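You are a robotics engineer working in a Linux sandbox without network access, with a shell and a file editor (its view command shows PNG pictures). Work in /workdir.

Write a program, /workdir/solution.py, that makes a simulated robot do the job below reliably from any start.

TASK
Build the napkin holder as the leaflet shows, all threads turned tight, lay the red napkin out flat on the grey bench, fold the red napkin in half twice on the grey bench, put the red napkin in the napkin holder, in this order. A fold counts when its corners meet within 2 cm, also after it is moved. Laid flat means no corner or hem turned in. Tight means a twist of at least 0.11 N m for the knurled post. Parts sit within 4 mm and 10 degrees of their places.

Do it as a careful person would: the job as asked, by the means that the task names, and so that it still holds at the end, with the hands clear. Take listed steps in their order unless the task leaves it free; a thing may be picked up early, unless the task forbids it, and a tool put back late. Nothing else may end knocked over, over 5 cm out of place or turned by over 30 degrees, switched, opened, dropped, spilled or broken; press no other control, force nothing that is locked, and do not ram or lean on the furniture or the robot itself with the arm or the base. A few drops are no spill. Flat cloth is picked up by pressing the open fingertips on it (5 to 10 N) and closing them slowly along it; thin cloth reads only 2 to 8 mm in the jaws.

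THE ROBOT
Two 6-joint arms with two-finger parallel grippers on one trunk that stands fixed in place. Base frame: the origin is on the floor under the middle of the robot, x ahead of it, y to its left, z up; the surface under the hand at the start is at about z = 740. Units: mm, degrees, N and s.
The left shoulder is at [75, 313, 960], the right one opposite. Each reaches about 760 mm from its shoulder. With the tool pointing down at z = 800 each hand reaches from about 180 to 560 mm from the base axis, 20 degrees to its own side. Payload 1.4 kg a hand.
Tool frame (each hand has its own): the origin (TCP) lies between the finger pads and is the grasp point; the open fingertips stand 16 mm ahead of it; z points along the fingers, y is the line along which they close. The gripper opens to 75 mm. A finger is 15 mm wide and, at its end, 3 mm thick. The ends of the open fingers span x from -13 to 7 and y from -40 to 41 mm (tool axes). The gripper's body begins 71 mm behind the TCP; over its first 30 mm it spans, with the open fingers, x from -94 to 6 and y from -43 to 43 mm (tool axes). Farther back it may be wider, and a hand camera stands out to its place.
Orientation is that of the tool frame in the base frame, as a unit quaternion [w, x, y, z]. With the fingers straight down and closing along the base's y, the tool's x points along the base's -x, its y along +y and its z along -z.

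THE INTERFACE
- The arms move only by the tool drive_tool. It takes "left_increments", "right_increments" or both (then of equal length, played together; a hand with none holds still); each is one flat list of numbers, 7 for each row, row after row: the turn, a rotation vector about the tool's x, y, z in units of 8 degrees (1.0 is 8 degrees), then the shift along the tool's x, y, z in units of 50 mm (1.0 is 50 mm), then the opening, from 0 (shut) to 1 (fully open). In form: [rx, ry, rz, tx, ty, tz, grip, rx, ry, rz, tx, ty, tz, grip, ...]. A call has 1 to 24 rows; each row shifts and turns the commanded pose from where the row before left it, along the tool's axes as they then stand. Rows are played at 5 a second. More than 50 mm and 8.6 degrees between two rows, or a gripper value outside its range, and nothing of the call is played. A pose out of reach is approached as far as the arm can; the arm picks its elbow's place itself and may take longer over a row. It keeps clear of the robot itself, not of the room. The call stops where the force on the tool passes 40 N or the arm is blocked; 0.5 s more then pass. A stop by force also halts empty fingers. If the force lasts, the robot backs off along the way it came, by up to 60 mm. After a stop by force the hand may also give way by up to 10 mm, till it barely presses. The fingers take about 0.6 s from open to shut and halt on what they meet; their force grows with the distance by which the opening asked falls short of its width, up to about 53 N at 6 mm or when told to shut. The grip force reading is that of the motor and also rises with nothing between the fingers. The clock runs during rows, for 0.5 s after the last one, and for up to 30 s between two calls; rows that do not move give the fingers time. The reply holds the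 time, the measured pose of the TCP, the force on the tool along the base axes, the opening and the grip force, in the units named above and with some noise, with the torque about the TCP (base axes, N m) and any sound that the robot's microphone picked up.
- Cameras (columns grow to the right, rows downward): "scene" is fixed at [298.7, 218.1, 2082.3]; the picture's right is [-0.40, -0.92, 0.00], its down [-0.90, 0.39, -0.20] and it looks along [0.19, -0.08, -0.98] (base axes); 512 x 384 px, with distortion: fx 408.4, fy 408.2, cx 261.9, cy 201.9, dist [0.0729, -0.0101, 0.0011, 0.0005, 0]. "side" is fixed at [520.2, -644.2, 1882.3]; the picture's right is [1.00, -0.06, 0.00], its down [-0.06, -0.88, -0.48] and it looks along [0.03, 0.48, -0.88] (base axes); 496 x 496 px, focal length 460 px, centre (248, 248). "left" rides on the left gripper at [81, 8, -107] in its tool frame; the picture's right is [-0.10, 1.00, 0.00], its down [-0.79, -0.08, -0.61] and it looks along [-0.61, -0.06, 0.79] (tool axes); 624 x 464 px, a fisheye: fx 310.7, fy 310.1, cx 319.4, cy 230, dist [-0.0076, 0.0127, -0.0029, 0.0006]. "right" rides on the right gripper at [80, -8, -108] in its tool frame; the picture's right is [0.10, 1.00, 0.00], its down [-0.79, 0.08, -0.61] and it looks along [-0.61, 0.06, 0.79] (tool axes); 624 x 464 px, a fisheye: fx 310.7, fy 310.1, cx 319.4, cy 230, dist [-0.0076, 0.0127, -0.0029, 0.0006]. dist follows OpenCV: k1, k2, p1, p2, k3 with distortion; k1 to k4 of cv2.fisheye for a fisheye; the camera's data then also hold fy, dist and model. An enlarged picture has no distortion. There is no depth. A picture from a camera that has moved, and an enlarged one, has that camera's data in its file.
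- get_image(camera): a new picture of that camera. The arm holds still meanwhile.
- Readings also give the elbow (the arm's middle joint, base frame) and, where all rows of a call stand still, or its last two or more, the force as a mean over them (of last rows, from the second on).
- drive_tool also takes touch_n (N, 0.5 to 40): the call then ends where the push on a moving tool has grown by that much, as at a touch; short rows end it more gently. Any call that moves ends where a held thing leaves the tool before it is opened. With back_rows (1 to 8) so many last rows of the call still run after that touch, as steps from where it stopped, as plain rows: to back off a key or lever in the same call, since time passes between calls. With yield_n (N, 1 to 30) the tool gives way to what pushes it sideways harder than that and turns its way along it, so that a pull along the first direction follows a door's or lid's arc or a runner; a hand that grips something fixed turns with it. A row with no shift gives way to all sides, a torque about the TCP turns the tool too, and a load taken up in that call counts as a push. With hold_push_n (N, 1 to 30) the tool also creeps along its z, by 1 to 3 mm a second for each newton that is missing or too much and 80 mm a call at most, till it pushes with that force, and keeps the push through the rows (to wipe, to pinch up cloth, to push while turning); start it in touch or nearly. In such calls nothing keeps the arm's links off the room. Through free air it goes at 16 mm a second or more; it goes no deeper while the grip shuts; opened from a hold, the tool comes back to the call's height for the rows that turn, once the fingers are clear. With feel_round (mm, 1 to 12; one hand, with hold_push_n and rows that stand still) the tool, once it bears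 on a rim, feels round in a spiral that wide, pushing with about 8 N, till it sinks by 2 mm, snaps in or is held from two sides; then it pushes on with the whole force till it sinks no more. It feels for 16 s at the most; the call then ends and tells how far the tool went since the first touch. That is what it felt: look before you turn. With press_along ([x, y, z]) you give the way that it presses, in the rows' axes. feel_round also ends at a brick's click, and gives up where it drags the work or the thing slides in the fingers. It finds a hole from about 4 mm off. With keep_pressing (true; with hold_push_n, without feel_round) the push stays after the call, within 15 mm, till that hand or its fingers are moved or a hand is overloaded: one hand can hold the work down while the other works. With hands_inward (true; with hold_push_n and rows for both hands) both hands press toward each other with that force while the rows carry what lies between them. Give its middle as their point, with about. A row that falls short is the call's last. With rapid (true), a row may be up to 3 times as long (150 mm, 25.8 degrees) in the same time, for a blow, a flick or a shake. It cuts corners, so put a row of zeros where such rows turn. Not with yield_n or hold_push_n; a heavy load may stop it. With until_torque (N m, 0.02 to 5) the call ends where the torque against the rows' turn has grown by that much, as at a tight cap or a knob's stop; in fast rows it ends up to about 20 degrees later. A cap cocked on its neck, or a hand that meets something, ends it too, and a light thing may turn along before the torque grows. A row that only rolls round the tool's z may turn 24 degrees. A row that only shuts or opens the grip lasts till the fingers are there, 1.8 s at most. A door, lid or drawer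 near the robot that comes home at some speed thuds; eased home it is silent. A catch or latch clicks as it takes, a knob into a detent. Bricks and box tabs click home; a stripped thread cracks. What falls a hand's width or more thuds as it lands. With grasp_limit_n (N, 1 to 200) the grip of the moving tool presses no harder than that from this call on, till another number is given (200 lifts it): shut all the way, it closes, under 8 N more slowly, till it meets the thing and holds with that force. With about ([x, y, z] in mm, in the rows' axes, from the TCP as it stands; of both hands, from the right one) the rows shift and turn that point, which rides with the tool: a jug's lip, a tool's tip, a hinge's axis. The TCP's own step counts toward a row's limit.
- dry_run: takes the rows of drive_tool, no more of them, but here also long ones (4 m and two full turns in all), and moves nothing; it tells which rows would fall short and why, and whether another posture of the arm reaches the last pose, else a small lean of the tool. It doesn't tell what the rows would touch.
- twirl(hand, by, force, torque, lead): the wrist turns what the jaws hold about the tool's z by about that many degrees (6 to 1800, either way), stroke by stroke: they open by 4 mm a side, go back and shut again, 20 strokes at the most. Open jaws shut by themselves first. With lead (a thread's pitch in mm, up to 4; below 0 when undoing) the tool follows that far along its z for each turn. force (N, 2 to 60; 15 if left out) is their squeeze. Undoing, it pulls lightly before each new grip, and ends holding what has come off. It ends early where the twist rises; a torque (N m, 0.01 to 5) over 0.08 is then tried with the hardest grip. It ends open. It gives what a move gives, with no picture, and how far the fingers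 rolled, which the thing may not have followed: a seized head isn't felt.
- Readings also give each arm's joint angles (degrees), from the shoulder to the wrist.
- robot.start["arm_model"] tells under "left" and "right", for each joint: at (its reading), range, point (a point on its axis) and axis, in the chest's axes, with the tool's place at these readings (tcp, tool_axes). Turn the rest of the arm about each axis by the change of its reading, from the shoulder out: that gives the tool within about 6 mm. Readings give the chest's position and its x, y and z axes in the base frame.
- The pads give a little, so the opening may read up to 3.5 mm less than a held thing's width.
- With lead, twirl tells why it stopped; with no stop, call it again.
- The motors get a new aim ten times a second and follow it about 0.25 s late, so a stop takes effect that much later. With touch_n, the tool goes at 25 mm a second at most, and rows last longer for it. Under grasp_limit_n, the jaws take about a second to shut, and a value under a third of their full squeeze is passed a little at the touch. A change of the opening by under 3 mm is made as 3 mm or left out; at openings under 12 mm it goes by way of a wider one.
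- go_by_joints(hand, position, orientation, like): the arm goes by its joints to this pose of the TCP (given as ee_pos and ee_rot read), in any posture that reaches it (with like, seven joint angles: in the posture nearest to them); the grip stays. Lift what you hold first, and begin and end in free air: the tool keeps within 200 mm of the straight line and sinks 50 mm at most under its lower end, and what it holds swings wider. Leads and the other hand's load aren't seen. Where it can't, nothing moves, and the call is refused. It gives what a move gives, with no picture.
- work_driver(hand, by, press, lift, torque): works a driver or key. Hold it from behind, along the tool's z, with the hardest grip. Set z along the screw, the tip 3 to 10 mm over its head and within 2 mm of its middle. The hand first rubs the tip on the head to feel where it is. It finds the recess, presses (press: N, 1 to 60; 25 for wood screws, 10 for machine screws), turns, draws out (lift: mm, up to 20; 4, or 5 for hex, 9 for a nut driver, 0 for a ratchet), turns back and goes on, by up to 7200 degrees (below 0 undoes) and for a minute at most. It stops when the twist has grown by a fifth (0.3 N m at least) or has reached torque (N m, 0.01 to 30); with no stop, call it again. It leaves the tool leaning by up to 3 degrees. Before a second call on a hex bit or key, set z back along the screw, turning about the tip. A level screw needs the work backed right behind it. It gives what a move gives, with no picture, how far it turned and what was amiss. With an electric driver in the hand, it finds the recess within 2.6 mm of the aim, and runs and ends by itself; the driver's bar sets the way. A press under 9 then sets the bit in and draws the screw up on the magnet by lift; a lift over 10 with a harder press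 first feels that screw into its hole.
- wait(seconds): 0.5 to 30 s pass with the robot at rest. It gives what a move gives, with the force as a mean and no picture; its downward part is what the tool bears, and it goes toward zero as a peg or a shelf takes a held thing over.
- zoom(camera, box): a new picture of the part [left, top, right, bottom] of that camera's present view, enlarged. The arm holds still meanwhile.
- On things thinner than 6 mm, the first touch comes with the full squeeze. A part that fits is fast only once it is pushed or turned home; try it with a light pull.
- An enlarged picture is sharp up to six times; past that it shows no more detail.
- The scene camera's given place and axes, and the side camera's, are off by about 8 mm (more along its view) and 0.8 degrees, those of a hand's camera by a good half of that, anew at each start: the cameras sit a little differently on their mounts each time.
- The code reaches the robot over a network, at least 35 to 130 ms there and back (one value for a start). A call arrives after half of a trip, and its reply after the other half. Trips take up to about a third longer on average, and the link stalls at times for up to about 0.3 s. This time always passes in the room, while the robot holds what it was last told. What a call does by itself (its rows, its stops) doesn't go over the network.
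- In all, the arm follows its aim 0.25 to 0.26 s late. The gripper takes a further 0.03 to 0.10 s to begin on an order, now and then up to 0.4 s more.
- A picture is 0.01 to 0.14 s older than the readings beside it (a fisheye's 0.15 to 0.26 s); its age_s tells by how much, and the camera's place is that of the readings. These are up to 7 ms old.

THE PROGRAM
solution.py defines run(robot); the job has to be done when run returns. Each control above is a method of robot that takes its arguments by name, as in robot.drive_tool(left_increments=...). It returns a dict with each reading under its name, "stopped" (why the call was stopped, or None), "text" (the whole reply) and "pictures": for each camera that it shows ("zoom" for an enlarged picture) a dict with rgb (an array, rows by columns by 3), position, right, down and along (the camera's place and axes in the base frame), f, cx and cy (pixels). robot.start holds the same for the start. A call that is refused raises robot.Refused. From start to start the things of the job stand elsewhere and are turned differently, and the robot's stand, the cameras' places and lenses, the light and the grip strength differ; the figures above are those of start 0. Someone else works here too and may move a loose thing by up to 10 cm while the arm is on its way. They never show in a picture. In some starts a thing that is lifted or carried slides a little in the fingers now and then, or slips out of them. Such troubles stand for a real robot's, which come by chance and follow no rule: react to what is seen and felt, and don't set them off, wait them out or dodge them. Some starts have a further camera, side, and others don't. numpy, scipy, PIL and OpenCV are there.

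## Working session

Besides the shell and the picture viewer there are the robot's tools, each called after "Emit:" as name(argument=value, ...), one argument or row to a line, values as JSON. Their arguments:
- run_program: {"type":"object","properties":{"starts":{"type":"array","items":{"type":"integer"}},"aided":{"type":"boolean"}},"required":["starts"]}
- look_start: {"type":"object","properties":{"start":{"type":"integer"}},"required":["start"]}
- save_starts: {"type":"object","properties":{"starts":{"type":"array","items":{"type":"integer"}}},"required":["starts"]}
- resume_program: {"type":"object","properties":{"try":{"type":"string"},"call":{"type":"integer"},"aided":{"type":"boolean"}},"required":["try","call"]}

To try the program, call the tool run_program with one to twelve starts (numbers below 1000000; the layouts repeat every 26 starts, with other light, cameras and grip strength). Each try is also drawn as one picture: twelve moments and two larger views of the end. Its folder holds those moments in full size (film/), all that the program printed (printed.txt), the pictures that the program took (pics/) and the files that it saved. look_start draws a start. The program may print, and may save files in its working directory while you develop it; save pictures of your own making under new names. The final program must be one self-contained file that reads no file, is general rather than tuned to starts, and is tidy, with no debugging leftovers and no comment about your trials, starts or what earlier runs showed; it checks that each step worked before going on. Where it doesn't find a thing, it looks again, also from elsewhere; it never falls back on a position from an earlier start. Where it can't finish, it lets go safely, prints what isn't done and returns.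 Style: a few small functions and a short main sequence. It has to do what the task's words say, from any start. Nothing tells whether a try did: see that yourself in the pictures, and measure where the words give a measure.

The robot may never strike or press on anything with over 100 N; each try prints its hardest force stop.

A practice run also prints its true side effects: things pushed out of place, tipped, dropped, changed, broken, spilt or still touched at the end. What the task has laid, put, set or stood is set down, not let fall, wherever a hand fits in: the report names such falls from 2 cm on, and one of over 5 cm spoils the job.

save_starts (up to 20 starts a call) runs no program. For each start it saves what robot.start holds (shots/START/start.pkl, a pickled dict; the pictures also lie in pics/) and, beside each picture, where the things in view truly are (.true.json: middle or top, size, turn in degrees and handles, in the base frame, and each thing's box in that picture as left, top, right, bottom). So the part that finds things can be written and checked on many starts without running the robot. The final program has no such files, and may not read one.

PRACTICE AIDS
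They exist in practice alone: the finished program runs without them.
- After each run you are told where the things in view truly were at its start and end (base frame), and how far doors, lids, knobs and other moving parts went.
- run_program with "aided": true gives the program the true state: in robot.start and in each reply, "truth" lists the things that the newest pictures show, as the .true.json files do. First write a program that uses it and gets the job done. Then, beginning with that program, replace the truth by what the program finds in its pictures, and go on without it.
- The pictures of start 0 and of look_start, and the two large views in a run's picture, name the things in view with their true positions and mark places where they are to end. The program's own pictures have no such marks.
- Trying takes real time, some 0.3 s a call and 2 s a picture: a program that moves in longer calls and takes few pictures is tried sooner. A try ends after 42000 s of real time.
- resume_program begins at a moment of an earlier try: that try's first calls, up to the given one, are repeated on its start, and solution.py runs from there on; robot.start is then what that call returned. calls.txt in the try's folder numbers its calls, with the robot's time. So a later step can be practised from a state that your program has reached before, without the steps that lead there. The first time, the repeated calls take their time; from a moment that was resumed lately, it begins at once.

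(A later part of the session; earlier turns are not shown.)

```bash
cd /workdir && cat src/i_napkin.py && grep -n "def persist" -B3 -A40 src/f_assemble.py
```

```text
# ---------------------------------------------------------------- spreading and folding the napkin

MEETING = 20.0  # corners that are nearer to each other meet


def tip_pinches(cloth, tip, inward, neat):
    """The ways to pinch at a tip of the outline, for a ridge that has the cloth on its inward side."""
    pinches = []
    if tip.true > 0.4:
        hem, side = sorted(tip.ways, key=lambda way: way @ inward)
        place, skew = tip.place + (SIDE_INSET + 15 * (tip.angle > CURLED)) * hem + HEM_INSET * side, wrap(heading(side) - heading(inward))
        pinches += [Pinch(place, turn(Z, by)[:2, :2] @ side, abs(by) / 2, skew) for by in (0, 12, -12)]
    spots = tip.place + box(range(-50, 51, 3), range(-50, 51, 3), (0,))[:, :2]
    for by in () if neat else (0, 30, -30, 60, -60, 90):
        closing = turn(Z, by)[:2, :2] @ inward
        depth = np.minimum(*(cloth.read(cloth.depth, spots + s * PINCH_OPENING / 2 * closing) for s in (1, -1)))
        misses = norm(spots - tip.place) + 50 * np.maximum(0, 10 - depth)
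        pinches.append(Pinch(spots[misses.argmin()], closing, abs(by) / 8 + misses.min() / 4, exact=False))
    return sorted(pinches, key=lambda pinch: pinch.cost)


def hem_points(cloth, corner):
    """Places on the hems that run straight from a true corner, as far as the cloth lies flat there; given as tips."""
    for way, inward in (corner.ways, corner.ways[::-1]):
        place = corner.place + 50 * way
        for gone in range(75, 351, 25):
            last, place = place, cloth.edge(place + 25 * way, -inward)
            if norm(place - last) > 26.5 or cloth.squareness(norm(cloth.plan.points[..., :2] - last - 25 * inward) < 45, way) < 0.4:
                break
            way = unit(way + unit(place - last))
            inward = square_to(way) * np.sign(square_to(way) @ inward)
            if gone >= 125:
                yield Tip(place, np.array([-way, inward]), 90, 0.41, 0.2)


def holds(room, cloth):
    """Pairs of tips by which to lift the napkin, with their promise of being neighbouring corners: likely ones, with the cloth to one side of them,
    on the near side, which hung lowest, and wide apart, though not by the whole length of a napkin that lies like a rope."""
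    on_hems = [(tip, point) for tip in cloth.tips if tip.true > 0.4 for point in hem_points(cloth, tip)]
    for a, b in [*itertools.combinations(cloth.tips, 2), *on_hems]:
        span, across = norm(b.place - a.place), square_to(unit(b.place - a.place))
        if 120 < span < NAPKIN + 25:
            bulk, beyond = (cloth.centre - a.place) @ across, max(cloth.read(cloth.depth, np.linspace(a.place, b.place, 20)))
            far, width = max(a.place[0], b.place[0]) - cloth.outline[:, 0].min(), span - 1.5 * max(0, span - 100 - 600 * cloth.share)
            yield 150 * (a.likely + b.likely) + 0.7 * (width - beyond) + 0.4 * abs(bulk) - far / 4 + 10 * room.whims(()), a, b, across * np.sign(bulk)


def rough_drape(room, pinches, inward, corner_side, hand=None):
    """Pull the napkin out away from the robot. If only the hand on one side holds a corner, the hem that trails from it is turned to where both reach it."""
    for side in dict.fromkeys((corner_side, 0)):
        middle = free_place(room, (280, NAPKIN + 50 - 70 * abs(side)), heading(room.bench[:, 0]) + 180 + 18 * side, (400, 30), 25 * abs(side))
        drape = Drape(room, pinches, inward, middle @ shift(-140, -15 * side), ROUGH_PULL, NAPKIN + 5).plan(hand)
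        if drape.grips:
            break
    return drape


def plan_unfolding(room, cloth, folds):
    """Lift a folded napkin by the far corners of its top layer, with pinches too shallow for the layers below."""
    outward, aside = cloth.side(X[:2])[0], cloth.side(Y[:2])[0]
    pinches = [[Pinch(cloth.corner(outward + way) - 36 * outward - 20 * way, -outward, opening=36, press=10)] for way in (aside, -aside)]
    drape = rough_drape(room, pinches, -outward, round(folds.opened @ aside))
    return drape if drape.grips else None


def plan_spread(room, cloth, lays):
    """The most promising lift. Held by two true corners, the napkin is pulled toward the robot and should come to lie flat; if it nearly does
    after so many `lays`, that is done again. Else it is pulled away, which leaves the corners that hung lowest near at hand."""
    toward = free_place(room, (NAPKIN, NAPKIN), heading(room.bench[:, 0]), (410, 20)) @ shift(HEM_INSET + (PINCH_OPENING - NAPKIN) / 2)
    best = (-np.inf, None)
    for promise, a, b, inward in sorted(holds(room, cloth), key=lambda hold: -hold[0])[:40]:
        span, side = norm(b.place - a.place), np.sign((a.place[1] - b.place[1]) * np.fix((a.likely - b.likely) / 0.15))
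        fit = lays < 2 and cloth.share > 0.8 and span > NAPKIN - 20 if lays else min(a.true, b.true) > (0.42 if span > 280 else 0.75)
        for neat in (True, False)[not (fit and inward[0] > 0):]:
            if promise + 100 * neat - 15 > best[0]:
                pinches = [tip_pinches(cloth, tip, inward, neat and tip.true > 0.4) for tip in (a, b)]
                drape = Drape(room, pinches, inward, toward, HEM_PULL, NAPKIN + 5).plan() if neat else rough_drape(room, pinches, -inward * np.sign(inward[0]), side)
                print("   hold", a.place.round(), b.place.round(), round(a.true, 2), round(b.true, 2), round(promise), round(heading(inward)), neat, drape.cost)
                best = max(best, (promise + 100 * neat - drape.cost, drape), key=lambda choice: choice[0])
    for tip in sorted(cloth.tips, key=lambda tip: tip.angle - 100 * tip.true + 10 * room.whims(())):
        for hand in room.rig.hands if best[1] is None else ():
            drape = rough_drape(room, [tip_pinches(cloth, tip, unit(cloth.centre - tip.place), False)], -X[:2], 0, hand)
            best = max(best, (-drape.cost, drape), key=lambda choice: choice[0])
    require(best[1], "no part of the napkin is within reach")
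    return best[1]


def plan_smoothing(room, cloth, hem_first):
    """Pull two corners of a nearly flat napkin apart: the near ones if their hem is slack, or the ends of a diagonal that falls short."""
    frame = cloth.rectangle()[0]
    corners = np.array([cloth.corner(frame[:2, :2] @ signs) for signs in ((1, 1), (-1, -1), (1, -1), (-1, 1))])
    a, b = corners[corners[:, 0].argsort()[:2]]
    slides = []
    if hem_first and 300 < norm(b - a) and (cloth.bow(a, b) > 9 or norm(b - a) < NAPKIN - 14):
        inward = square_to(unit(b - a)) * np.sign(square_to(b - a)[0])
        spots = np.array([cloth.edge(spot, -inward) + 10 * inward for spot in (a + 22 * unit(b - a), b - 22 * unit(b - a))])
        slides.append(Slide(room, spots, widest=NAPKIN - 30))
    for a, b in sorted(corners.reshape(2, 2, 2), key=lambda ends: norm(ends[1] - ends[0])):
        if 440 < norm(b - a) < DIAGONAL - 8:
            slides.append(Slide(room, np.array([a, b]) + np.outer((22, -22), unit(b - a)), widest=DIAGONAL - 40))
    return next((slide for slide in slides if slide.plan().grips), None)


def plan_ironing(room, cloth, tip):
    iron = min((Iron(room, cloth, tip).plan(hand) for hand in room.rig.hands), key=lambda iron: iron.cost)
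    return iron if iron.grips else None


def is_flat(cloth, leeway=0.0):
    """Whether the napkin lies flat with no corner or hem turned in."""
    corners = np.array([tip.place for tip in cloth.tips if tip.true > 0.2 * 0.5 ** leeway and tip.angle < CURLED + leeway])
    return len(corners) == 4 and cloth.share > 0.95 - leeway / 300 and all(
        norm(b - a) > NAPKIN - 19 - leeway / 2 and cloth.bow(a, b) < 12 + leeway for a, b in zip(corners, np.roll(corners, 1, 0)))


def middle_pinches(cloth, across, insets):
    """Pinches on the napkin's middle line, just inside the edges that lie in a direction and against it."""
    across, middle, half = cloth.side(across)
    along, steps, pinches, stripes = square_to(across) * np.sign(square_to(across)[0]), np.arange(-225, 226), [], []
    for outward, inset in zip((across, -across), insets):
        edge = middle + half * outward
        covered = cloth.read(cloth.mask, strip(edge, along, steps, np.arange(15, 45, 3)[:, None] * -outward)).mean(1)
        place = cloth.edge(edge + along * (covered @ steps) / covered.sum(), outward) - inset * outward
        pinches.append(place)
        stripes.append(stripe_wave(cloth.read(cloth.red, strip(place, along, steps[150:300], np.arange(8, 24, 2)[:, None] * -outward)), steps[150:300]))
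    askew = wave_shift(stripes[0] / stripes[1]) / 2
    return [Pinch(place + by * along, along, even=True, tilt=0.0) for place, by in zip(pinches, (askew, -askew))]


def fold_drape(room, pinches, places, stretch):
    """Lift the napkin by its middle line, so that the halves hang side by side, and pull them out together near one of the places."""
    span = norm(pinches[0].place - pinches[1].place)
    for wanted in places:
        middle = free_place(room, (NAPKIN / 2, span + 55), heading(room.bench[:, 0]), wanted)
        drape = Drape(room, [[pinch] for pinch in pinches], middle[:2, 0], middle @ shift(PINCH_OPENING / 2 - NAPKIN / 4), FOLD_PULL, span + stretch).plan()
        if drape.grips:
            break
    return drape


def plan_first_fold(room, cloth):
    expect(cloth.share > 0.9, "the napkin does not lie flat")
    return fold_drape(room, middle_pinches(cloth, Y[:2], (SIDE_INSET, SIDE_INSET)), ((390, 10), (450, 10)), 8)


class Folds:
    """How the folded napkin lies: `opened` points to the open edge of its first fold, and `inward` away from the crease of its last."""

    def __init__(self, flat, fold):
        self.flat, self.first, self.opened = flat, fold.start[:2, 0], fold.start[:2, 0]
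        self.follow(fold)

    def follow(self, move):
        self.opened, self.inward = move.turned(self.opened), move.turned(move.start[:2, 0])

    def brim(self, cloth, way, aside=0.0):
        """How far lower layers stick out beyond the top layer's hem that lies in a direction."""
        was = turn(Z, heading(way) - heading(self.opened))[:2, :2] @ self.first
        return cloth.margin(way, aside) - FIRST_STRIPE - UNEVEN * np.sign(self.flat.margin(was) - self.flat.margin(-was))

    def check_first(self, cloth):
        print("   strip", cloth.rectangle()[1], np.array([self.brim(cloth, self.opened, aside) for aside in (150, 0, -150)] + [self.brim(cloth, s * square_to(self.opened), -62 * s) for s in (1, -1)]))
        expect(np.all(np.abs(cloth.rectangle()[1] - (NAPKIN / 2 + 5, NAPKIN + 2)) < (14, 17)) and max(self.brim(cloth, self.opened, aside) for aside in (150, -150)) < MEETING - 2,
               "the corners of the first fold do not meet")

    def gap(self, cloth):
        """About how far the corners of the twice folded napkin are apart. Those that are hidden show by the size and shape of the outline."""
        (inward, middle, length), (opened, _, width) = cloth.side(self.inward), cloth.side(self.opened)
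        aside, fill = 62 * square_to(inward) @ opened, cloth.share * NAPKIN ** 2 / (4 * length * width)
        signs = [1.4 * abs(2 * length - 187), 1.3 * (2 * width - 188), 4 * (188 - 2 * width), 360 * (0.985 - fill), 1.7 * self.brim(cloth, inward, aside),
                 1.6 * self.brim(cloth, opened, -aside), 2.3 * norm(cloth.outline - middle - length * inward - width * opened).min(), 60 * min(1, 1 - cloth.order())]
        print("   signs", np.round(signs))
        return max(signs)


def plan_tweak(room, cloth, folds):
    """With both hands if they reach, or else with one at the middle."""
    opened, middle, half = cloth.side(folds.opened)
    places = [cloth.edge(middle - half * opened + aside * square_to(opened), -opened) + 45 * opened for aside in (0, 115, -115)]
    one, *both = [Pinch(place, opened, opening=34, press=9, tilt=0.5, drift=0.8) for place in places]
    tweak = Tweak(room, both).plan()
    return tweak if tweak.grips else min((Tweak(room, [one]).plan(hand) for hand in room.rig.hands), key=lambda tweak: tweak.cost)


def second_drape(room, brim, closed):
    pinches = brim._replace(opening=48, tilt=-0.6, brim=True, leans=(20, 27)), closed._replace(opening=48, tilt=-0.6)
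    return fold_drape(room, pinches, ((410, 140), (410, 90), (450, 110), (420, 10), (450, 10)), 0)


def plan_turn(room, cloth, folds):
    """Turn the once folded napkin on the bench, so that both hands reach the middle of its long edges."""
    opened, middle, _ = cloth.side(folds.opened)
    start, best = flat_pose(*middle, heading(opened), CLOTH_Z), (np.inf, None)
    x, y = np.clip((65, 85) + 15 * room.whims(2), (20, 55), (70, 130))
    rim = carry(start, box((-NAPKIN / 4, NAPKIN / 4), np.linspace(-NAPKIN / 2, NAPKIN / 2, 9), (0,)))
    for by, aside in itertools.product((-100, -112, 100, 112), (5, 35)):
        end = free_place(room, (NAPKIN / 2, NAPKIN), heading(-room.bench[:, 0]) + by, (400, aside), 56)
        fold = second_drape(room, *(Pinch(carry(end, (x, 0, 0))[:2], end[:2, 1]) for x in (NAPKIN / 4 - 6, 10 - NAPKIN / 4)))
        if fold.cost + 6 < best[0]:
            slide = Slide(room, carry(start, np.outer((1, -1), (np.sign(by) * x, y, 0)))[:, :2], end @ inv(start)).plan()
            brush = max(0, -min(bench_room(room, carry(stop @ inv(slide.start), rim), 80).min() for stop in slide.stops))
            print("   turn", by, at(end), slide.cost, fold.cost, brush)
            best = min(best, (slide.cost / 2 + fold.cost + brush + 2 * room.whims(()), slide), key=lambda choice: choice[0])
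    require(best[1], "the folded napkin cannot be turned")
    return best[1]


def plan_second_fold(room, cloth, folds):
    return second_drape(room, *middle_pinches(cloth, folds.opened, (np.clip(folds.brim(cloth, folds.opened) - 2, 7.5, 9), 10)))


def crease_pinches(cloth, folds):
    """At both ends of the second fold."""
    (inward, middle, length), (opened, _, half), pinches = cloth.side(folds.inward), cloth.side(folds.opened), []
    for outward, inset in ((opened, 9), (-opened, 16)):
        corner = middle - length * inward + half * outward
        crease, edge = cloth.edge(corner - 25 * outward, -inward), cloth.edge(corner + 30 * inward, outward)
        pinches.append(Pinch(crease + ((edge - crease) @ outward - inset) * outward, -inward, opening=30, press=3))
    return pinches


def plan_scoop(room, pinches, ends, pull):
    """The first of the given ends that the hands reach, with the fingers as flat as the holder's parts let them be."""
    scoops = (Scoop(room, pinches, end, pull, roll).plan() for roll in (28, 20, 15, 11)[room.mishaps % 3 // 2:] for end in ends)
    return next((scoop for scoop in scoops if scoop.grips), None)


def plan_relay(room, pinches):
    """Lift the folded napkin by its second fold, and pull it out afresh on the bench."""
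    size, places = (NAPKIN / 2, norm(pinches[0].place - pinches[1].place) + 55), ((410, 120), (400, 60), (450, 10), (420, -100))
    return plan_scoop(room, pinches, [free_place(room, size, heading(room.bench[:, 0]), place) @ shift(12 - NAPKIN / 4) for place in places], RELAY_PULL)


def plan_stow(room, pinches):
    """Lift the folded napkin by its second fold, and pull it out in the holder."""
    ways = (0, STOW_PULL, (63, 72)), (180, STOW_PULL, (63, 72)), (90, RELAY_PULL, (85, 75)), (270, RELAY_PULL, (72, 63))
    yaw, pull, backs = max(ways, key=lambda way: (room.holder @ turn(Z, way[0]))[0, 0])
    return plan_scoop(room, pinches, [room.holder @ turn(Z, yaw + by) @ shift(-back, 0, HOLDER_TOP + 2) for by in (0, 8, -8) for back in backs], pull)


def central(room, holder):
    """Up to 3, how well both hands can lay the napkin in the holder at this pose."""
    return 3 - max(0, norm(np.r_[at(holder)[:2] - (418, -165), 2 * ((heading(holder[:3, 0]) + 45) % 90 - 45)]) - 20) / 200


def move_holder(room, cloth, rating):
    """Drag the holder, keeping it clear of the napkin."""
    frame, size = cloth.rectangle()
    room.heap = [Block(frame, (*size / 2, 0), 30)]
    try:
        drag_holder(room, rating, rating(room, room.holder) + 0.05)
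    finally:
        room.heap = []


# ---------------------------------------------------------------- the job

PATIENCE = 5000.0  # s of the robot's time, after which the napkin is not spread anew


def let_go_and_look(room):
    """After a mishap with the napkin: leave it, and see where the holder and the board stand."""
    let_go(room.rig, dict.fromkeys(room.rig.hands, PINCH_OPENING), 30)
    relocate_boards(room)


def next_spreading(room, cloth, moves):
    """The move that is due after the moves so far, and its letter: r for a rough pull, h for one by a hem, s for a smoothing, i for an ironing."""
    lays, lately = moves.rpartition("r")[2].count("h"), moves[len(moves.rstrip("si")):]
    curls, irons, smoothings = [tip for tip in cloth.tips if tip.true > 0.4 and tip.angle > CURLED], lately.count("i"), lately.count("s")
    if curls and irons < 2 and cloth.share > 0.6 and (iron := plan_ironing(room, cloth, curls[-irons])):
        return iron, "i"
    if curls and cloth.share > 0.85:
        lays = 2
    elif (lays or cloth.share > 0.9) and cloth.share > (0.7, 0.7, 0.88, 0.93, 2)[smoothings] and not is_flat(cloth):
        if slide := plan_smoothing(room, cloth, smoothings in (0, 3)):
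            return slide, "s"
    drape = plan_spread(room, cloth, lays)
    return drape, "h" if drape.pull is HEM_PULL else "r"


def spread(room, folds):
    """Lift the napkin and pull it out, and smooth what is nearly flat, till it lies flat where it can be folded. Returns how it lies."""
    moves, drags = "", itertools.count()

    def step():
        nonlocal moves
        cloth = find_napkin(room)
        if is_flat(cloth, np.clip(2 * (moves.count("h") + moves.count("i") - 1), 0, 6)) and plan_first_fold(room, cloth).grips:
            return cloth
        expect(room.rig.reply["time"] < PATIENCE, "it has taken too long")
        if lane(room, room.holder) < LANE - 40 and not in_holder(room, cloth.outline).any() and next(drags) < 2:
            return move_holder(room, cloth, roomy)
        unfolding = folds and not moves and cloth.share < 0.55 and plan_unfolding(room, cloth, folds)
        move, letter = (unfolding, "r") if unfolding else next_spreading(room, cloth, moves)
        moves += letter
        move.play(cloth)
        room.mishaps //= 2
    return persist(room, "lay the napkin out flat", step, lambda: let_go_and_look(room), 12)


def fold_once(room):
    def step():
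        cloth = find_napkin(room)
        fold = plan_first_fold(room, cloth)
        fold.play(cloth)
        return fold
    return persist(room, "fold the napkin", step, lambda: let_go_and_look(room), 4)


def next_folding(room, cloth, folds, moves):
    """The move that is due after the moves so far, and its letter: w for a tweak, till the lower hem sticks out far enough to be pinched alone;
    t for a turn, till both hands reach the middle of the long edges; and f for the second fold."""
    folds.check_first(cloth)
    if folds.brim(cloth, folds.opened) < 6 - len(moves):
        return plan_tweak(room, cloth, folds), "w"
    if "t" in moves and (fold := plan_second_fold(room, cloth, folds)).grips:
        return fold, "f"
    return plan_turn(room, cloth, folds), "t"


def fold_again(room, folds):
    moves = ""

    def step():
        nonlocal moves
        cloth = find_napkin(room)
        move, letter = next_folding(room, cloth, folds, moves)
        expect(moves.count(letter) < 3, "the lower hem cannot be pinched")
        move.play(cloth)
        folds.follow(move)
        moves += letter
        return letter == "f"
    persist(room, "fold the napkin again", step, lambda: let_go_and_look(room), 6)


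def next_scoop(room, cloth, folds, gap, moves):
    """The scoop that is due after the moves so far, and its letter: s into the holder, r on to the bench."""
    pinches, inside = crease_pinches(cloth, folds), in_holder(room, cloth.centre)
    expect(gap < MEETING + (50 if inside else max(0, 12 - 4 * moves.count("r"))), "the corners of the second fold do not meet")
    if (not moves.endswith("sss") if inside else gap < MEETING) and (scoop := plan_stow(room, pinches)):
        return scoop, "s"
    scoop = plan_relay(room, pinches)
    expect(scoop, "the hands cannot take the folded napkin")
    return scoop, "r"


def stow(room, folds):
    """Draw the holder near, and put the napkin in it. While its corners only nearly meet, it is lifted and pulled out afresh."""
    moves, drags = "", 0

    def step():
        nonlocal moves, drags
        secure_rails(room)
        cloth = find_napkin(room)
        gap = folds.gap(cloth)
        if gap < MEETING and in_holder(room, cloth.outline).all():
            return True
        if gap < MEETING and not in_holder(room, cloth.centre) and central(room, room.holder) < (2.9, 2.8, 2.7, 0)[drags]:
            drags += 1
            return move_holder(room, cloth, central)
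        scoop, letter = next_scoop(room, cloth, folds, gap, moves)
        scoop.play(cloth)
        folds.follow(scoop)
        moves, drags, room.mishaps = moves + letter, min(drags, 1), 0
    persist(room, "put the napkin in the holder", step, lambda: let_go_and_look(room), 5)


def serve_napkin(room):
    """A napkin that has come to lie badly is spread and folded afresh."""
    room.heap, folds = [], None
    for _ in range(20):
        try:
            folds = Folds(spread(room, folds), fold_once(room))
            fold_again(room, folds)
            return stow(room, folds)
        except Failed as failure:
            expect(room.rig.reply["time"] < PATIENCE, failure)
            print(f"Beginning again with the napkin: {failure}.")
    raise Failed("the napkin does not come to lie folded in the holder")


def clear_hands(room):
    """Set down what the hands still hold, and move them out of the way."""
    for hand in room.rig.hands:
        with contextlib.suppress(Failed):
            if hand.part:
                put_down(room, hand)
        with contextlib.suppress(Failed):
            park(room, hand)


def run(robot):
    room, left = Room(robot), "building the holder, and laying out, folding and stowing the napkin"
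    try:
        persist(room, "survey the bench", lambda: survey(room) or True, lambda: park(room, *room.rig.hands), 2)
        build_holder(room)
        left = "laying out, folding and stowing the napkin"
        serve_napkin(room)
        print("Done: the folded napkin lies in the finished holder.")
    except (Failed, robot.Refused) as failure:
        print(f"Not done: {left} ({failure}).")
    clear_hands(room)
673-    search(room, part)
674-
675-
676:def persist(room, what, step, recover, most=14):
677-    """Take steps till one has a result, and return that; after a mishap, recover first."""
678-    room.mishaps, amiss = 0, False
679-    for _ in range(3 * most):
680-        try:
681-            if amiss:
682-                recover()
683-            amiss = False
684-            result = step()
685-            if result:
686-                return result
687-        except Mishap as mishap:
688-            print(f"Trying again: {mishap}.")
689-            room.mishaps, amiss = room.mishaps + 1, True
690-        if room.mishaps > most:
691-            break
692-        checkpoint(room, what)
693-    if amiss:
694-        recover()
695-    raise Failed(f"I could not {what}")
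696-
697-
698-def build_holder(room):
699-    """Fit the parts in the leaflet's order."""
700-    list_parts(room)
701-    for part in room.parts[:2]:
702-        persist(room, "find both posts", lambda: search(room, part) or True, lambda: relocate(room), 3)
703-    if lane(room, room.holder) < LANE:
704-        persist(room, "make room", lambda: drag_holder(room), lambda: relocate(room))
705-    for part in room.parts:
706-        persist(room, f"fit a {part.kind.name}", lambda: fit_step(room, part), lambda: find_again(room, part))
707-
708-
709-def secure_rails(room):
710-    """Press the rails home again, if one has been heard to pop loose."""
711-    for part in room.parts:
712-        if part.kind is RAIL and room.rig.loose:
713-            persist(room, "click a rail in again", lambda: click_again(room, part), lambda: relocate_boards(room), 3)
714-    room.rig.loose = 0
```

```bash
cd /workdir && cat src/h_handling.py && grep -n "def wrinkles" -B2 -A30 src/g_cloth.py && grep -n "def brim" -A25 src/g_cloth.py
```

```text
# ---------------------------------------------------------------- carrying the napkin
# Pinches hold the ends of a ridge. A ridge's pose has y along the ridge and x toward the cloth that trails.

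PINCH_OPENING = 42.0
HEM_INSET, SIDE_INSET = 7.0 + PINCH_OPENING / 2, 11.0  # from the hems to the middle of a pinch, along and across its closing way
PLEAT, JAM = 1.1, 4.5  # closer jaws hold no pleat, and wider ones have jammed on a pleat with a flat top
LEANS = np.arange(0, 101, 2.5)

# Where a ridge goes as the hanging cloth is pulled out: back and up from its last place, and the fingers' lean toward the cloth.
# It waits at the hang, goes through the swing at a stop per row, and slowly through the touchdown. Then the jaws open by `parting`.
# `rise` gives the shares of the way to the hang that are gone at half height, at full height, and later.
Pull = collections.namedtuple("Pull", "hang swing touchdown parting rise", defaults=[(0.2, 0.4, 0.7)])
HEM_PULL = Pull([(359, 355, 40), (359, 335, 40)], [(231, 297, 36), (124, 202, 25), (39, 91, 12)], [(-10, 44, 7), (-20, 29, 5), (-10, 10, 3), (0, 2, 0)], 55)
ROUGH_PULL = Pull([(290, 372, 0), (290, 352, 0)], [(175, 325, 0), (80, 240, -5), (22, 130, -12), (5, 50, -15)], [(0, 13, -15)], 55)
FOLD_PULL = Pull([(245, 208, 22), (245, 188, 22)], [(165, 168, 22), (100, 100, 24), (58, 46, 27)], [(28, 17, 30), (0, 10, 30)], 18)
RELAY_PULL = Pull([(174, 228, 18), (176, 196, 18), (203, 190, 18)], [(130, 165, 18), (70, 100, 17), (34, 46, 16)], [(12, 17, 15), (0, 8, 14)], 18, (0.05, 0.15, 0.6))
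# Over the holder's far side. The cloth's end whips back if it slides off that while the hands are low, and lands slack if they are high.
STOW_PULL = Pull([(234, 240, 18), (234, 186, 18)], [], [(207, 175, 20), (163, 168, 22), (110, 122, 28), *np.linspace((82, 95, 32), (38, 73, 32), 11),
                                                        (15, 27, 22), (0, 8, 14)], 18, RELAY_PULL.rise)


def within_reach(hand, tools, most=14.0, slack=5.0):
    """The tool poses, leaning outward about the fingertips as far as the reach needs, by `most` from one to the next."""
    tips = tools[:, :3, 3] + tools[:, :3, :3] @ FINGERTIPS
    axes = unit(np.cross((tips - shoulder(hand.side)) * [1, 1, 0], Z))

    def leant(leans):
        turns = Rotation.from_rotvec((axes * leans[..., None]).reshape(-1, 3), degrees=True).as_matrix()
        out = np.tile(tools, (len(leans), 1, 1, 1))
        out[..., :3, :3] = turns.reshape(len(leans), -1, 3, 3) @ tools[:, :3, :3]
        out[..., :3, 3] = tips - out[..., :3, :3] @ FINGERTIPS
        return out

    room = hand.slack(leant(LEANS[:, None]))
    need = LEANS[np.argmax(room >= np.minimum(slack, room.max(0)), 0)]
    order = np.arange(len(need))
    return leant((need - most * np.abs(order[:, None] - order)).max(1)[None])[0], need


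def sweep(rig, stops, step=30.0, **options):
    """Move hands together through poses, given as equally long lists."""
    paths = {hand: [] for hand in stops}
    last = {hand: hand.aim for hand in stops}
    for goals in zip(*stops.values()):
        count = max(len(hand.line(goal, step, last[hand])) for hand, goal in zip(stops, goals))
        for hand, goal in zip(stops, goals):
            paths[hand] += [(blend(last[hand], goal, (i + 1) / count), hand.opening) for i in range(count)]
            last[hand] = goal
    return rig.drive(paths, **options)


def bench_room(room, points, overhang=0.0):
    """How far points of the bench top are from its edges and from the things on it."""
    edges = (BENCH_SIZE / 2 + overhang - np.abs(carry(inv(room.bench), points)[..., :2])).min(-1)
    things = room.clutter + [Block(room.holder, (HOLDER_HALF, HOLDER_HALF, 99)), Block(room.board, (*BOARD_HALF, 99))]
    return np.min([edges] + [block.distance(points) for block in things], 0)


def part_gap(room, tools, widths):
    """How near a hand that goes through poses comes to the parts that stand in the holder."""
    balls = place_balls(tools, np.concatenate([hand_balls(width) for width in widths]))
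    balls = np.linspace(balls[:-1], balls[1:], 4)
    balls = balls[within(balls[..., :3], room.holder, HOLDER_HALF + 50) & (balls @ [0, 0, 1, -1] < BENCH_Z + 95)]
    return min(((block.distance(balls[:, :3]) - balls[:, 3]).min(initial=99) for part in room.parts for block in part.blocks()), default=99)


def free_place(room, size, yaw, wanted, overhang=0.0):
    """A place for a rectangle of cloth, clear of other things and near a wanted point."""
    spots = carry(turn(Z, yaw), box(*(np.linspace(-s / 2, s / 2, 11) for s in size), (0,)))
    middles = box(np.arange(300, 620, 10), np.arange(-200, 240, 10), (CLOTH_Z,))
    margins = bench_room(room, middles[:, None] + spots, overhang).min(1)
    scores = np.minimum(margins, 18 + margins / 10) - norm((middles[:, :2] - wanted) * [0.15, 0.05])
    return flat_pose(*middles[scores.argmax(), :2], yaw, CLOTH_Z)


# `skew` is that of the cloth there, to the ridge. An exact pinch is aimed by the hand's camera, and an even one has to draw in both sides alike.
# `tilt` lowers the finger that stands ahead on the closing way. At a brim the fingers lean outward with their straight sides to the cloth,
# so as to take nothing but the lower layer's hem.
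Pinch = collections.namedtuple("Pinch", "place closing cost skew exact even opening press tilt drift brim leans",
                               defaults=(0.0, 0.0, True, False, PINCH_OPENING, 12.0, 1.5, 0.0, False, (0, 10, 20, 27, 38)))


class Carry:
    """A way for the hands to take the napkin by a ridge and bring that through `stops`. `pinches` gives the choices for each of its ends."""

    roll = 0.0  # the fingers' lean toward the cloth as they take it
    berth = 7.0  # the least distance to keep from the holder's parts

    def __init__(self, room, pinches, inward, widest=0.0):
        self.room, self.grips, self.cost = room, {}, np.inf
        places = np.array([choices[0].place for choices in pinches])
        if len(places) == 2:
            inward = square_to(places[1] - places[0]) * np.sign(square_to(places[1] - places[0]) @ inward)
        self.start = flat_pose(*places.mean(0), heading(inward), level(room, places.mean(0)))
        self.span = self.width = norm(places[-1] - places[0])
        self.widest = max(widest, self.span) * (len(places) - 1)
        self.pinches = {np.sign(square_to(inward) @ (choices[0].place - places.mean(0))): choices for choices in pinches}
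        self.shifts = dict.fromkeys(room.rig.hands, 0.0)

    def tools(self, hand, sign, pinch, grip, span):
        righting = swivel(Z, -pinch.skew * np.clip(np.arange(len(self.stops) - 1) / 2, 0, 1))
        tools, leans = within_reach(hand, moved(self.stops[1:] @ shift(y=sign * span / 2) @ righting @ grip, self.shifts[hand]))
        return np.r_[[self.start @ shift(y=sign * self.span / 2) @ turn(Y, -self.roll) @ grip], tools], leans

    def ways(self, hand, sign, most=9):
        """The cheapest ways in which a hand can carry one end: (cost, tool poses, pinch, grip)."""
        found, outward = [], sign * self.start[:3, 1]
        options = [(pinch.cost + (lean / 13) ** 2, pinch, flat_pose(*pinch.place, heading(pinch.closing), level(self.room, pinch.place) + abs(lean) / 10)
                    @ turn(X, lean) @ turn(Z, yaw) @ DOWN @ pose(-FINGERTIPS))
                   for pinch in self.pinches[sign] for lean in {*pinch.leans, *np.negative(pinch.leans)} for yaw in (90, -90)]
        options = [(cost + max(0, 280 - self.span) * max(0, 0.45 + outward @ tool[:3, 2]) / 4 * abs(sign), pinch, tool)
                   for cost, pinch, tool in options if not pinch.brim or (outward @ tool[:3, [0, 2]]).max() < 0]
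        for cost, pinch, tool in sorted(options, key=lambda option: option[0]):
            if len(found) < most and hand.slack(tool) > 2.5:
                grip = inv(self.start @ shift(y=sign * self.span / 2)) @ tool
                paths, leans = zip(*[self.tools(hand, sign, pinch, grip, span) for span in {self.span, self.widest}])
                tools, leans = np.concatenate(paths), np.concatenate(leans)
                margin = hand.slack(tools).min()
                if margin > 1:
                    margin = min(margin, self.room.clearance(hand, moved(tools, (8 + self.roll / 3) * Z), pinch.opening, other=False)[0],
                                 self.room.clearance(hand, moved(tools[1:], 8 * Z), self.parting, other=False).min(),
                                 trunk_gap(hand, hand.pushing(tools[0], -pinch.press * Z, FINGERTIPS), hand_balls(pinch.opening)) + 11)
                if margin > 1:
                    gaps = [part_gap(self.room, np.array([moved(tools[0], 30 * Z), tools[0]]), (0, pinch.opening))]
                    margin = min(margin, 1 + (min(gaps + [part_gap(self.room, path, (0, self.parting)) for path in paths]) - self.berth) / 3)
                if margin > 1:
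                    found.append((cost + leans.max() / 6 + leans[-1] / 4 + 2 * max(0, 5 - margin), tools, pinch, grip))
        return found

    def plan(self, hand=None):
        """Choose the grips, for both hands or for the given one; the cost stays infinite where there are none."""
        hands = [hand] if hand else self.room.rig.hands
        signs = [0] if hand else [hand.side * np.sign(self.stops[:, 1, 1].sum()) for hand in hands]
        for ways in sorted(itertools.product(*map(self.ways, hands, signs)), key=lambda ways: sum(way[0] for way in ways)):
            cost = sum(way[0] for way in ways)
            if cost < self.cost and len(ways) == 2:
                gap = min(arms_apart(dict(zip(hands, tools))) for tools in zip(ways[0][1], ways[1][1]))
                cost += np.inf if gap < 6 else max(0, 20 - gap) / 3
            if cost < self.cost:
                self.cost, self.grips = cost, {hand: (sign, *way[2:]) for hand, sign, way in zip(hands, signs, ways)}
        return self

    def turned(self, way):
        """Where a direction of the napkin points after the move."""
        return turn(Z, heading(self.stops[-1, :3, 1]) - heading(self.start[:3, 1]))[:2, :2] @ way

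    def paths(self, first, last=None):
        return {hand: self.tools(hand, *grip, self.width)[0][first:last] for hand, grip in self.grips.items()}

    def approach(self, cloth, openings):
        """Bring the hands over their places, and see that the napkin still lies there."""
        require(self.grips, "the hands cannot reach the napkin")
        for hand, path in self.paths(0, 1).items():
            travel(self.room, hand, moved(backed(path[0], 25), 25 * Z), openings[hand])
        require(lies_still(self.room, cloth), "the napkin has been moved")


class Drape(Carry):
    """Pinch the napkin, lift it till it hangs, and pull it out on the bench. As the jaws open, the trailing finger stands still."""

    def __init__(self, room, pinches, inward, end, pull, widest=0.0):
        super().__init__(room, pinches, inward, widest)
        self.end, self.pull, self.parting = end, pull, pull.parting
        back, height, lean = pull.hang[0]
        lift = [blend(self.start, end @ shift(back), share) @ shift(z=z) @ turn(Y, -share * lean)
                for share, z in zip((0, 0, *pull.rise, 1), (0, 50, 0.55 * height, *[height + 25] * 3))]
        lay = [end @ shift(x, 0, z) @ turn(Y, -lean) for x, z, lean in pull.hang + pull.swing + pull.touchdown]
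        self.stops = np.array(lift + lay + [lay[-1] @ shift(-pull.parting / 2, 0, z) for z in (0, 70)])

    def held(self):
        return all(hand.width > PLEAT for hand in self.grips)

    def take(self, cloth):
        """Returns by how much the hands' own cameras corrected their places, or nothing if a hand has no hold."""
        return take_pleats(self.room.rig, cloth, {hand: (path[0], self.grips[hand][1]) for hand, path in self.paths(0, 1).items()})

    def through(self, first, last, step):
        """Go through stops; where the robot halts on the way, go on from the next one."""
        hand = next(iter(self.grips))
        for _ in range(3):
            if not sweep(self.room.rig, self.paths(first, last), step):
                break
            path = self.paths(first, last)[hand]
            first += min(len(path) - 1, norm(path[:, :3, 3] - at(hand.pose)).argmin() + 1)

    def play(self, cloth):
        rig, (swing, landing) = self.room.rig, 6 + np.cumsum((len(self.pull.hang), len(self.pull.swing)))
        self.approach(cloth, {hand: grip[1].opening for hand, grip in self.grips.items()})
        shifts = self.take(cloth)
        require(shifts, "a pinch did not take")
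        self.shifts = shifts
        self.through(1, 6, 40)
        if self.widest > self.span and self.held():
            self.stretch()
        self.through(6, 7, 30)
        rig.update(rig.robot.wait(seconds=1.0))
        watch_hang(self)
        self.through(7, swing, 15)
        if self.pull.swing:
            for hand in self.grips:
                hand.catch_up()
            rig.drive({hand: [(tool, 0) for tool in path] for hand, path in self.paths(swing, landing).items()}, rapid=True)
        self.through(landing, -2, 14)
        print("   down", [hand.width for hand in self.grips])
        self.leave()

    def stretch(self):
        """Move the hands apart till the soft arms begin to lag, as the cloth between them comes taut."""
        left, right = self.room.rig.hands
        lags = [norm(at(left.aim) - at(right.aim)) - norm(at(left.pose) - at(right.pose))]
        while self.width < self.widest and self.held() and lags[-1] < min(lags) + 7:
            self.width = min(self.width + 12, self.widest)
            sweep(self.room.rig, self.paths(5, 6))
            lags.append(norm(at(left.aim) - at(right.aim)) - norm(at(left.pose) - at(right.pose)))
        self.width -= max(0, lags[-1] - min(lags) - 5)

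    def leave(self):
        rig, paths, shares = self.room.rig, self.paths(-3), np.linspace(0, 1, 2 + self.parting // 15)[1:]
        opening = {hand: [(blend(*path[:2], share), share * self.parting) for share in shares] for hand, path in paths.items()}
        rising = {hand: [(blend(*path[1:], share), self.parting) for share in (0, 0.35, 1)] for hand, path in paths.items()}
        if rig.drive({hand: opening[hand] + rising[hand] for hand in paths}):
            rig.drive({hand: rising[hand][:1] * 3 + rising[hand] for hand in paths})
        rig.drive({hand: [(path[-1], max(self.parting, PINCH_OPENING))] * 2 for hand, path in paths.items()})


class Tweak(Drape):
    """Pinch the upper layer of the folded napkin beside the crease, and draw it back a little over the lower one."""

    parting = 30

    def __init__(self, room, pinches):
        Carry.__init__(self, room, [[pinch] for pinch in pinches], pinches[0].closing)
        self.stops = np.array([self.start @ shift(x, 0, z) for x, z in ((0, 0), (4, 6), (-11, 4), (-11, 50))])

    def play(self, cloth):
        self.approach(cloth, {hand: grip[1].opening for hand, grip in self.grips.items()})
        self.shifts = self.take(cloth)
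        require(self.shifts, "a pinch did not take")
        self.through(1, 2, 10)
        self.room.rig.settle({hand: path[0] for hand, path in self.paths(1, 2).items()}, 2.0, 1)
        watch_pinch(self.room.rig, 'pulled')
        self.leave()


class Scoop(Drape):
    """Take a folded napkin by its last fold: the lower finger skims the bench and gets under the fold as the jaws shut."""

    berth = 1.0
    bite = ((-8, 30), (-2, 26), (4, 20), (8, 14), (10, 0), (10, 0), (10, 0))  # the lower fingertip's way from the fold, and the opening

    def __init__(self, room, pinches, end, pull, roll):
        super().__init__(room, [[pinch] for pinch in pinches], -pinches[0].closing, end, pull)
        self.roll = roll

    def take(self, cloth):
        rig, paths, shifts = self.room.rig, self.paths(0, 1), dict.fromkeys(self.grips, np.zeros(3))

        def tool(hand, ahead, opening, rise):
            return moved(paths[hand][0], self.start[:3, :3] @ (ahead * X + turn(Y, -self.roll)[:3, 0] * max(opening, 3) / 2 + rise * Z) + shifts[hand])

        hovers = lambda: {hand: tool(hand, *self.bite[0], 10) for hand in paths}
        sweep(rig, {hand: [hover] for hand, hover in hovers().items()}, 20)
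        rig.settle(hovers(), 2.0, 1)
        shifts = {hand: seen_shift(hand, cloth, self.grips[hand][1], shifts[hand]) for hand in paths}
        rig.settle(hovers(), 1.3, 3)
        lags = {hand: at(hand.aim) - at(hover) for hand, hover in hovers().items()}
        rig.drive({hand: [(hand.pushing(moved(tool(hand, *self.bite[0], rise), lags[hand]), -force * Z, FINGERTIPS), hand.opening)
                          for rise, force in ((6, 0), (3, 0), (1, 1), (0, 3), (0, 4))] for hand in paths})
        watch_pinch(rig, 'before')
        floors = {hand: np.clip((carry(hand.pose, FINGERTIPS) - carry(tool(hand, *self.bite[0], 0), FINGERTIPS))[2], -4, 9) for hand in paths}
        print("   floors", [(carry(hand.pose, FINGERTIPS) - carry(tool(hand, *self.bite[0], 0), FINGERTIPS), hand.force.round()) for hand in paths])
        push = 2 * self.start[:3, 0] - 4 * Z
        rows = {hand: [(hand.pushing(moved(tool(hand, *step, floors[hand]), lags[hand]), push, FINGERTIPS), step[1]) for step in self.bite] for hand in paths}
        stop = rig.drive(rows)
        if stop:
            rig.drive({hand: rows[hand][-4:] for hand in paths})
        wait_for_squeeze(rig, paths)
        print("   scooped", stop and stop[:60], [hand.width for hand in paths], [(carry(hand.pose, FINGERTIPS) - carry(tool(hand, *self.bite[-1], floors[hand]), FINGERTIPS), hand.force.round()) for hand in paths])
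        watch_pinch(rig, 'shut')
        self.shifts, bites = shifts, {hand: [moved(hand.pose, 4 * Z)] for hand in paths}
        if self.held():
            self.through(1, 2, 25)
        if not self.held():
            sweep(rig, bites, 15)
        return shifts if self.held() else {}


class Slide(Carry):
    """Press a fingertip of each hand on the napkin at two spots, and move these on the bench: both by a motion, or apart till they are `widest`."""

    parting = 0

    def __init__(self, room, spots, motion=np.eye(4), widest=0.0):
        along = unit(spots[1] - spots[0])
        pinches = [[Pinch(spot, turn(Z, by)[:2, :2] @ along, opening=0, press=6) for by in range(0, 180, 30)] for spot in spots]
        super().__init__(room, pinches, square_to(along), widest)
        shares = np.linspace(0, 1, 2 + int(apart(self.start, motion @ self.start)[1] / 5))
        self.stops = np.array([blend(self.start, motion @ self.start, share) for share in shares])

    def play(self, cloth):
        rig, paths = self.room.rig, self.paths(0)
        self.approach(cloth, dict.fromkeys(paths, 0))
        for width in np.arange(self.widest, self.span, -8)[::-1]:
            self.width = width
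            paths = {hand: [*paths[hand], *path] for hand, path in self.paths(-1).items()}
        sweep(rig, {hand: [moved(path[0], 6 * Z)] for hand, path in paths.items()}, 20)
        rig.settle({hand: moved(path[0], 6 * Z) for hand, path in paths.items()}, 2.0, 1)

        def pressed(hand, index, by, share=1.0):
            return hand.pushing(moved(paths[hand][index], by), -share * self.grips[hand][1].press * Z, FINGERTIPS), 0

        steps = [(0, 3 * Z, 0), (0, 0, 0), (0, 0, 0.3), (0, 0, 0.7), *((i, 0) for i in range(len(paths[rig.left])))]
        if not rig.drive({hand: [pressed(hand, *step) for step in steps] for hand in paths}):
            lags = {hand: np.clip(carry(path[-1], FINGERTIPS) - carry(hand.pose, FINGERTIPS), -18, 18) * [1, 1, 0] for hand, path in paths.items()}
            print("   lags", [lag.round() for lag in lags.values()])
            rig.drive({hand: [pressed(hand, -1, share * lag) for share in (0.5, 1)] for hand, lag in lags.items()})
        sweep(rig, {hand: [moved(hand.pose, rise * Z) for rise in (0, 10, 50)] for hand in paths}, 20)


class Iron(Carry):
    """Flatten a corner that has curled up: one finger pins the cloth while the other opens over the curl. A small arch then bends it the other way."""

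    # For a small curl: the jaws' way out toward the corner, their rise, press and opening, and the tilt that lifts the outer finger.
    strokes = ([(0, 0, force, 0, 8) for force in (0, 4, 8)] + [(width / 2, width / 14, 8, width, 8) for width in (12, 18, 23, 27, 27)]
               + [(13.5, 1, 8, 27, 4)] + [(13.5, 0, 12, width, 0) for width in (27, 27, 22, 17, 13, 13, 13, 17, 22, 27, 31, 31)])

    def __init__(self, room, cloth, tip):
        inward = unit(tip.ways.sum(0))
        self.scale = np.clip(0.4 + norm(cloth.outline - tip.place).min() / 19, 1, 2)
        self.parting = 32 * self.scale
        super().__init__(room, [[Pinch(tip.place + 34 * self.scale * inward, inward, opening=self.parting)]], inward)
        self.stops = np.array([self.start, self.start @ shift(-14 * self.scale)])

    def play(self, cloth):
        self.approach(cloth, dict.fromkeys(self.grips, 0))
        (hand, (tool, _)), = self.paths(0).items()
        hand.go(moved(tool, 24 * Z), 20)
        hand.settle(moved(tool, 24 * Z + seen_shift(hand, cloth, self.grips[hand][1], 0 * Z)), 1.5, 4)
        rest, outward = moved(hand.aim, -24 * Z), -self.start[:3, 0]
        self.room.rig.drive({hand: [(hand.pushing(moved(tilted(rest, -outward[:2], tilt), self.scale * (way * outward + rise * Z)), -force * Z, FINGERTIPS),
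                                     self.scale * width) for way, rise, force, width, tilt in [(0, 10, 0, 0, 4), *self.strokes]]})
        sweep(self.room.rig, {hand: [moved(hand.pose, rise * Z) for rise in (0, 10, 50)]}, 20)


def tilted(tool, way, by):
    """The tool with the finger that stands ahead on a way lowered."""
    return tool @ pose(FINGERTIPS) @ turn(X, by * np.sign(tool[:2, 1] @ way)) @ pose(-FINGERTIPS)


def take_pleats(rig, cloth, targets):
    """Pinch, and pinch anew where the jaws are empty, jammed, or off the middle that they are to hold; returns the corrections of all hands, or of none."""
    shifts, tilts = dict.fromkeys(targets, np.zeros(3)), {hand: pinch.tilt for hand, (_, pinch) in targets.items()}
    deeper = dict(shifts)
    for other_tilt in (3.0, 0.0, 1.5, 1.5):
        pinches = {hand: pinch for hand, (_, pinch) in targets.items()}
        tools = {hand: moved(tilted(tool, pinch.closing, tilts[hand]), 8 * Z + deeper[hand]) for hand, (tool, pinch) in targets.items()}
        sweep(rig, {hand: [moved(tool, shifts[hand])] for hand, tool in tools.items()}, 20)
        rig.settle({hand: moved(tool, shifts[hand]) for hand, tool in tools.items()}, 2.0, 1)
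        shifts.update({hand: seen_shift(hand, cloth, pinch, shifts[hand]) for hand, pinch in pinches.items() if pinch.exact})
        for hand, tool in tools.items():
            shifts[hand] = next((share * shifts[hand] for share in (1, 0.7, 0.4) if hand.slack(moved(tool, share * shifts[hand])) > 0), 0 * Z)
        rig.settle({hand: moved(tool, shifts[hand]) for hand, tool in tools.items()}, 1.3, 3)
        watch_pinch(rig, 'before')
        press_and_close(rig, pinches)
        watch_pinch(rig, 'shut')
        for hand, pinch in pinches.items():
            miss = off_middle(hand, cloth, pinch) if pinch.even and hand.width > PLEAT else 0.0
            print("   pinched", hand.name, "tilt", round(tilts[hand], 1), "width", hand.width, *["miss", round(miss, 1)] * pinch.even)
            tilts[hand] = tilts[hand] - np.clip(miss / 7, -1.3, 1.3) if pinch.even else other_tilt
            if hand.width > PLEAT and (not pinch.even or abs(miss) < 7.5 and hand.width < JAM):
                del targets[hand]
            elif pinch.even and hand.width <= PLEAT:
                deeper[hand] = deeper[hand] + 3 * np.r_[unit(cloth.centre - pinch.place), 0]
        if not targets:
            return {hand: shifts[hand] + deeper[hand] for hand in shifts}
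        if all(pinch.even for pinch in pinches.values()):
            press_and_open(rig, {hand: pinches[hand] for hand in targets})
        else:
            let_go(rig, {hand: pinches[hand].opening for hand in targets}, 6)
    return {}


def press_through(rig, rests, pinches, steps):
    """Press the fingertips on the cloth by shares of the full press and at openings, with a jiggle that keeps the joints from sticking."""
    return rig.drive({hand: [(hand.pushing(drifted(rests[hand], pinch, width), -share * pinch.press * Z, FINGERTIPS) @ shift(0.6 * (i % 2)), width)
                             for i, (share, width) in enumerate(steps(hand))] for hand, pinch in pinches.items()})


def drifted(tool, pinch, width):
    return moved(tool, np.r_[pinch.closing, 0] * pinch.drift * (pinch.opening - width) / 2)


def press_and_close(rig, pinches):
    rests = {hand: moved(hand.aim, -9 * Z) for hand in pinches}
    press_through(rig, rests, pinches, lambda hand: [(share, hand.opening) for share in (0, 0.3, 0.6, 1, 1)])
    if press_through(rig, rests, pinches, lambda hand: [(1, width) for width in (*np.arange(hand.opening, 11, -5)[1:], 0, 0)]):
        press_through(rig, rests, pinches, lambda hand: [(1, hand.width)] * 2 + [(1, 0)] * 3)
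    sweep(rig, {hand: [drifted(rest, pinches[hand], 0)] for hand, rest in rests.items()}, 15)
    wait_for_squeeze(rig, pinches)


def press_and_open(rig, pinches):
    """Undo pinches, so that the cloth lies flat again."""
    rests = {hand: hand.aim for hand in pinches}
    press_through(rig, rests, pinches, lambda hand: [(0.5, width) for width in (0, 0, *np.linspace(12, pinches[hand].opening, 7), pinches[hand].opening)])
    sweep(rig, {hand: [rest, moved(rest, 8 * Z)] for hand, rest in rests.items()}, 15)


def wait_for_squeeze(rig, hands):
    for _ in range(8):
        if any(hand.squeeze < 25 and hand.width > PLEAT for hand in hands):
            rig.update(rig.robot.wait(seconds=0.7))


def let_go(rig, openings, height):
    rig.drive({hand: [(backed(hand.aim, by), width) for by, width in ((6, hand.opening), (6, opening), (6, opening), (height, opening))]
               for hand, opening in openings.items()})
121-                    for image in (red, red.T) for i in range(0, len(image) - period - patch, 3) for j in range(0, image.shape[1] - patch, 3)), default=0)
122-
123:    def wrinkles(self, corner, ways):
124-        """How strong the slanting shadows are at a corner of the rectangle. Flat layers cast none, but one that is curled or tucked in does."""
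125-        points = corner - np.dstack(np.mgrid[-10:70, -10:70]) @ np.array(ways)
126-        inside, red = np.float32(self.read(self.depth, points) > 3), self.read(self.red, points)
127-        colours = np.dstack([self.read(self.plan.rgb[..., channel], points) for channel in (0, 1)])
128-        ranked = colours[inside > 0][red[inside > 0].argsort()]
129-        shade = colours @ square_to(np.median(ranked[:len(ranked) // 10], 0) - np.median(ranked[len(ranked) // 2:], 0))
130-        shade = ndimage.gaussian_filter(shade * inside, 1.5) / (ndimage.gaussian_filter(inside, 1.5) + 1e-6) / np.median(shade[inside > 0])
131-        return 1000 * np.sqrt(np.average(np.square(np.gradient(shade)).min(0)[:50, :50], weights=inside[:50, :50] + 1e-9))
132-
133-    def margin(self, way, aside=0.0):
134-        """How far the top layer's first stripe is from the edge that lies in a direction."""
135-        (outward, middle, half), steps = self.side(way), np.arange(22, 22 + 2 * STRIPES)
136-        edge = self.edge(middle + half * outward + aside * square_to(outward), outward)
137-        reds = self.read(self.red, strip(edge, -outward, steps, np.arange(-15, 16, 3)[:, None] * square_to(outward)))
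138-        return STRIPES + wave_shift(stripe_wave(reds, steps))
139-
140-
141-def in_holder(room, places):
142-    return within(places @ np.eye(2, 3), room.holder, HOLDER_HALF)
143-
144-
145-def level(room, place):
146-    """The height of cloth that lies at a place, on the bench or in the holder."""
147-    return CLOTH_Z + HOLDER_TOP * in_holder(room, place)
148-
149-
150-def find_napkin(room):
151-    """Look at the napkin from above, with the hands out of the way."""
152-    park(room, *room.rig.hands)
153-    wide = room.rig.overview()
```

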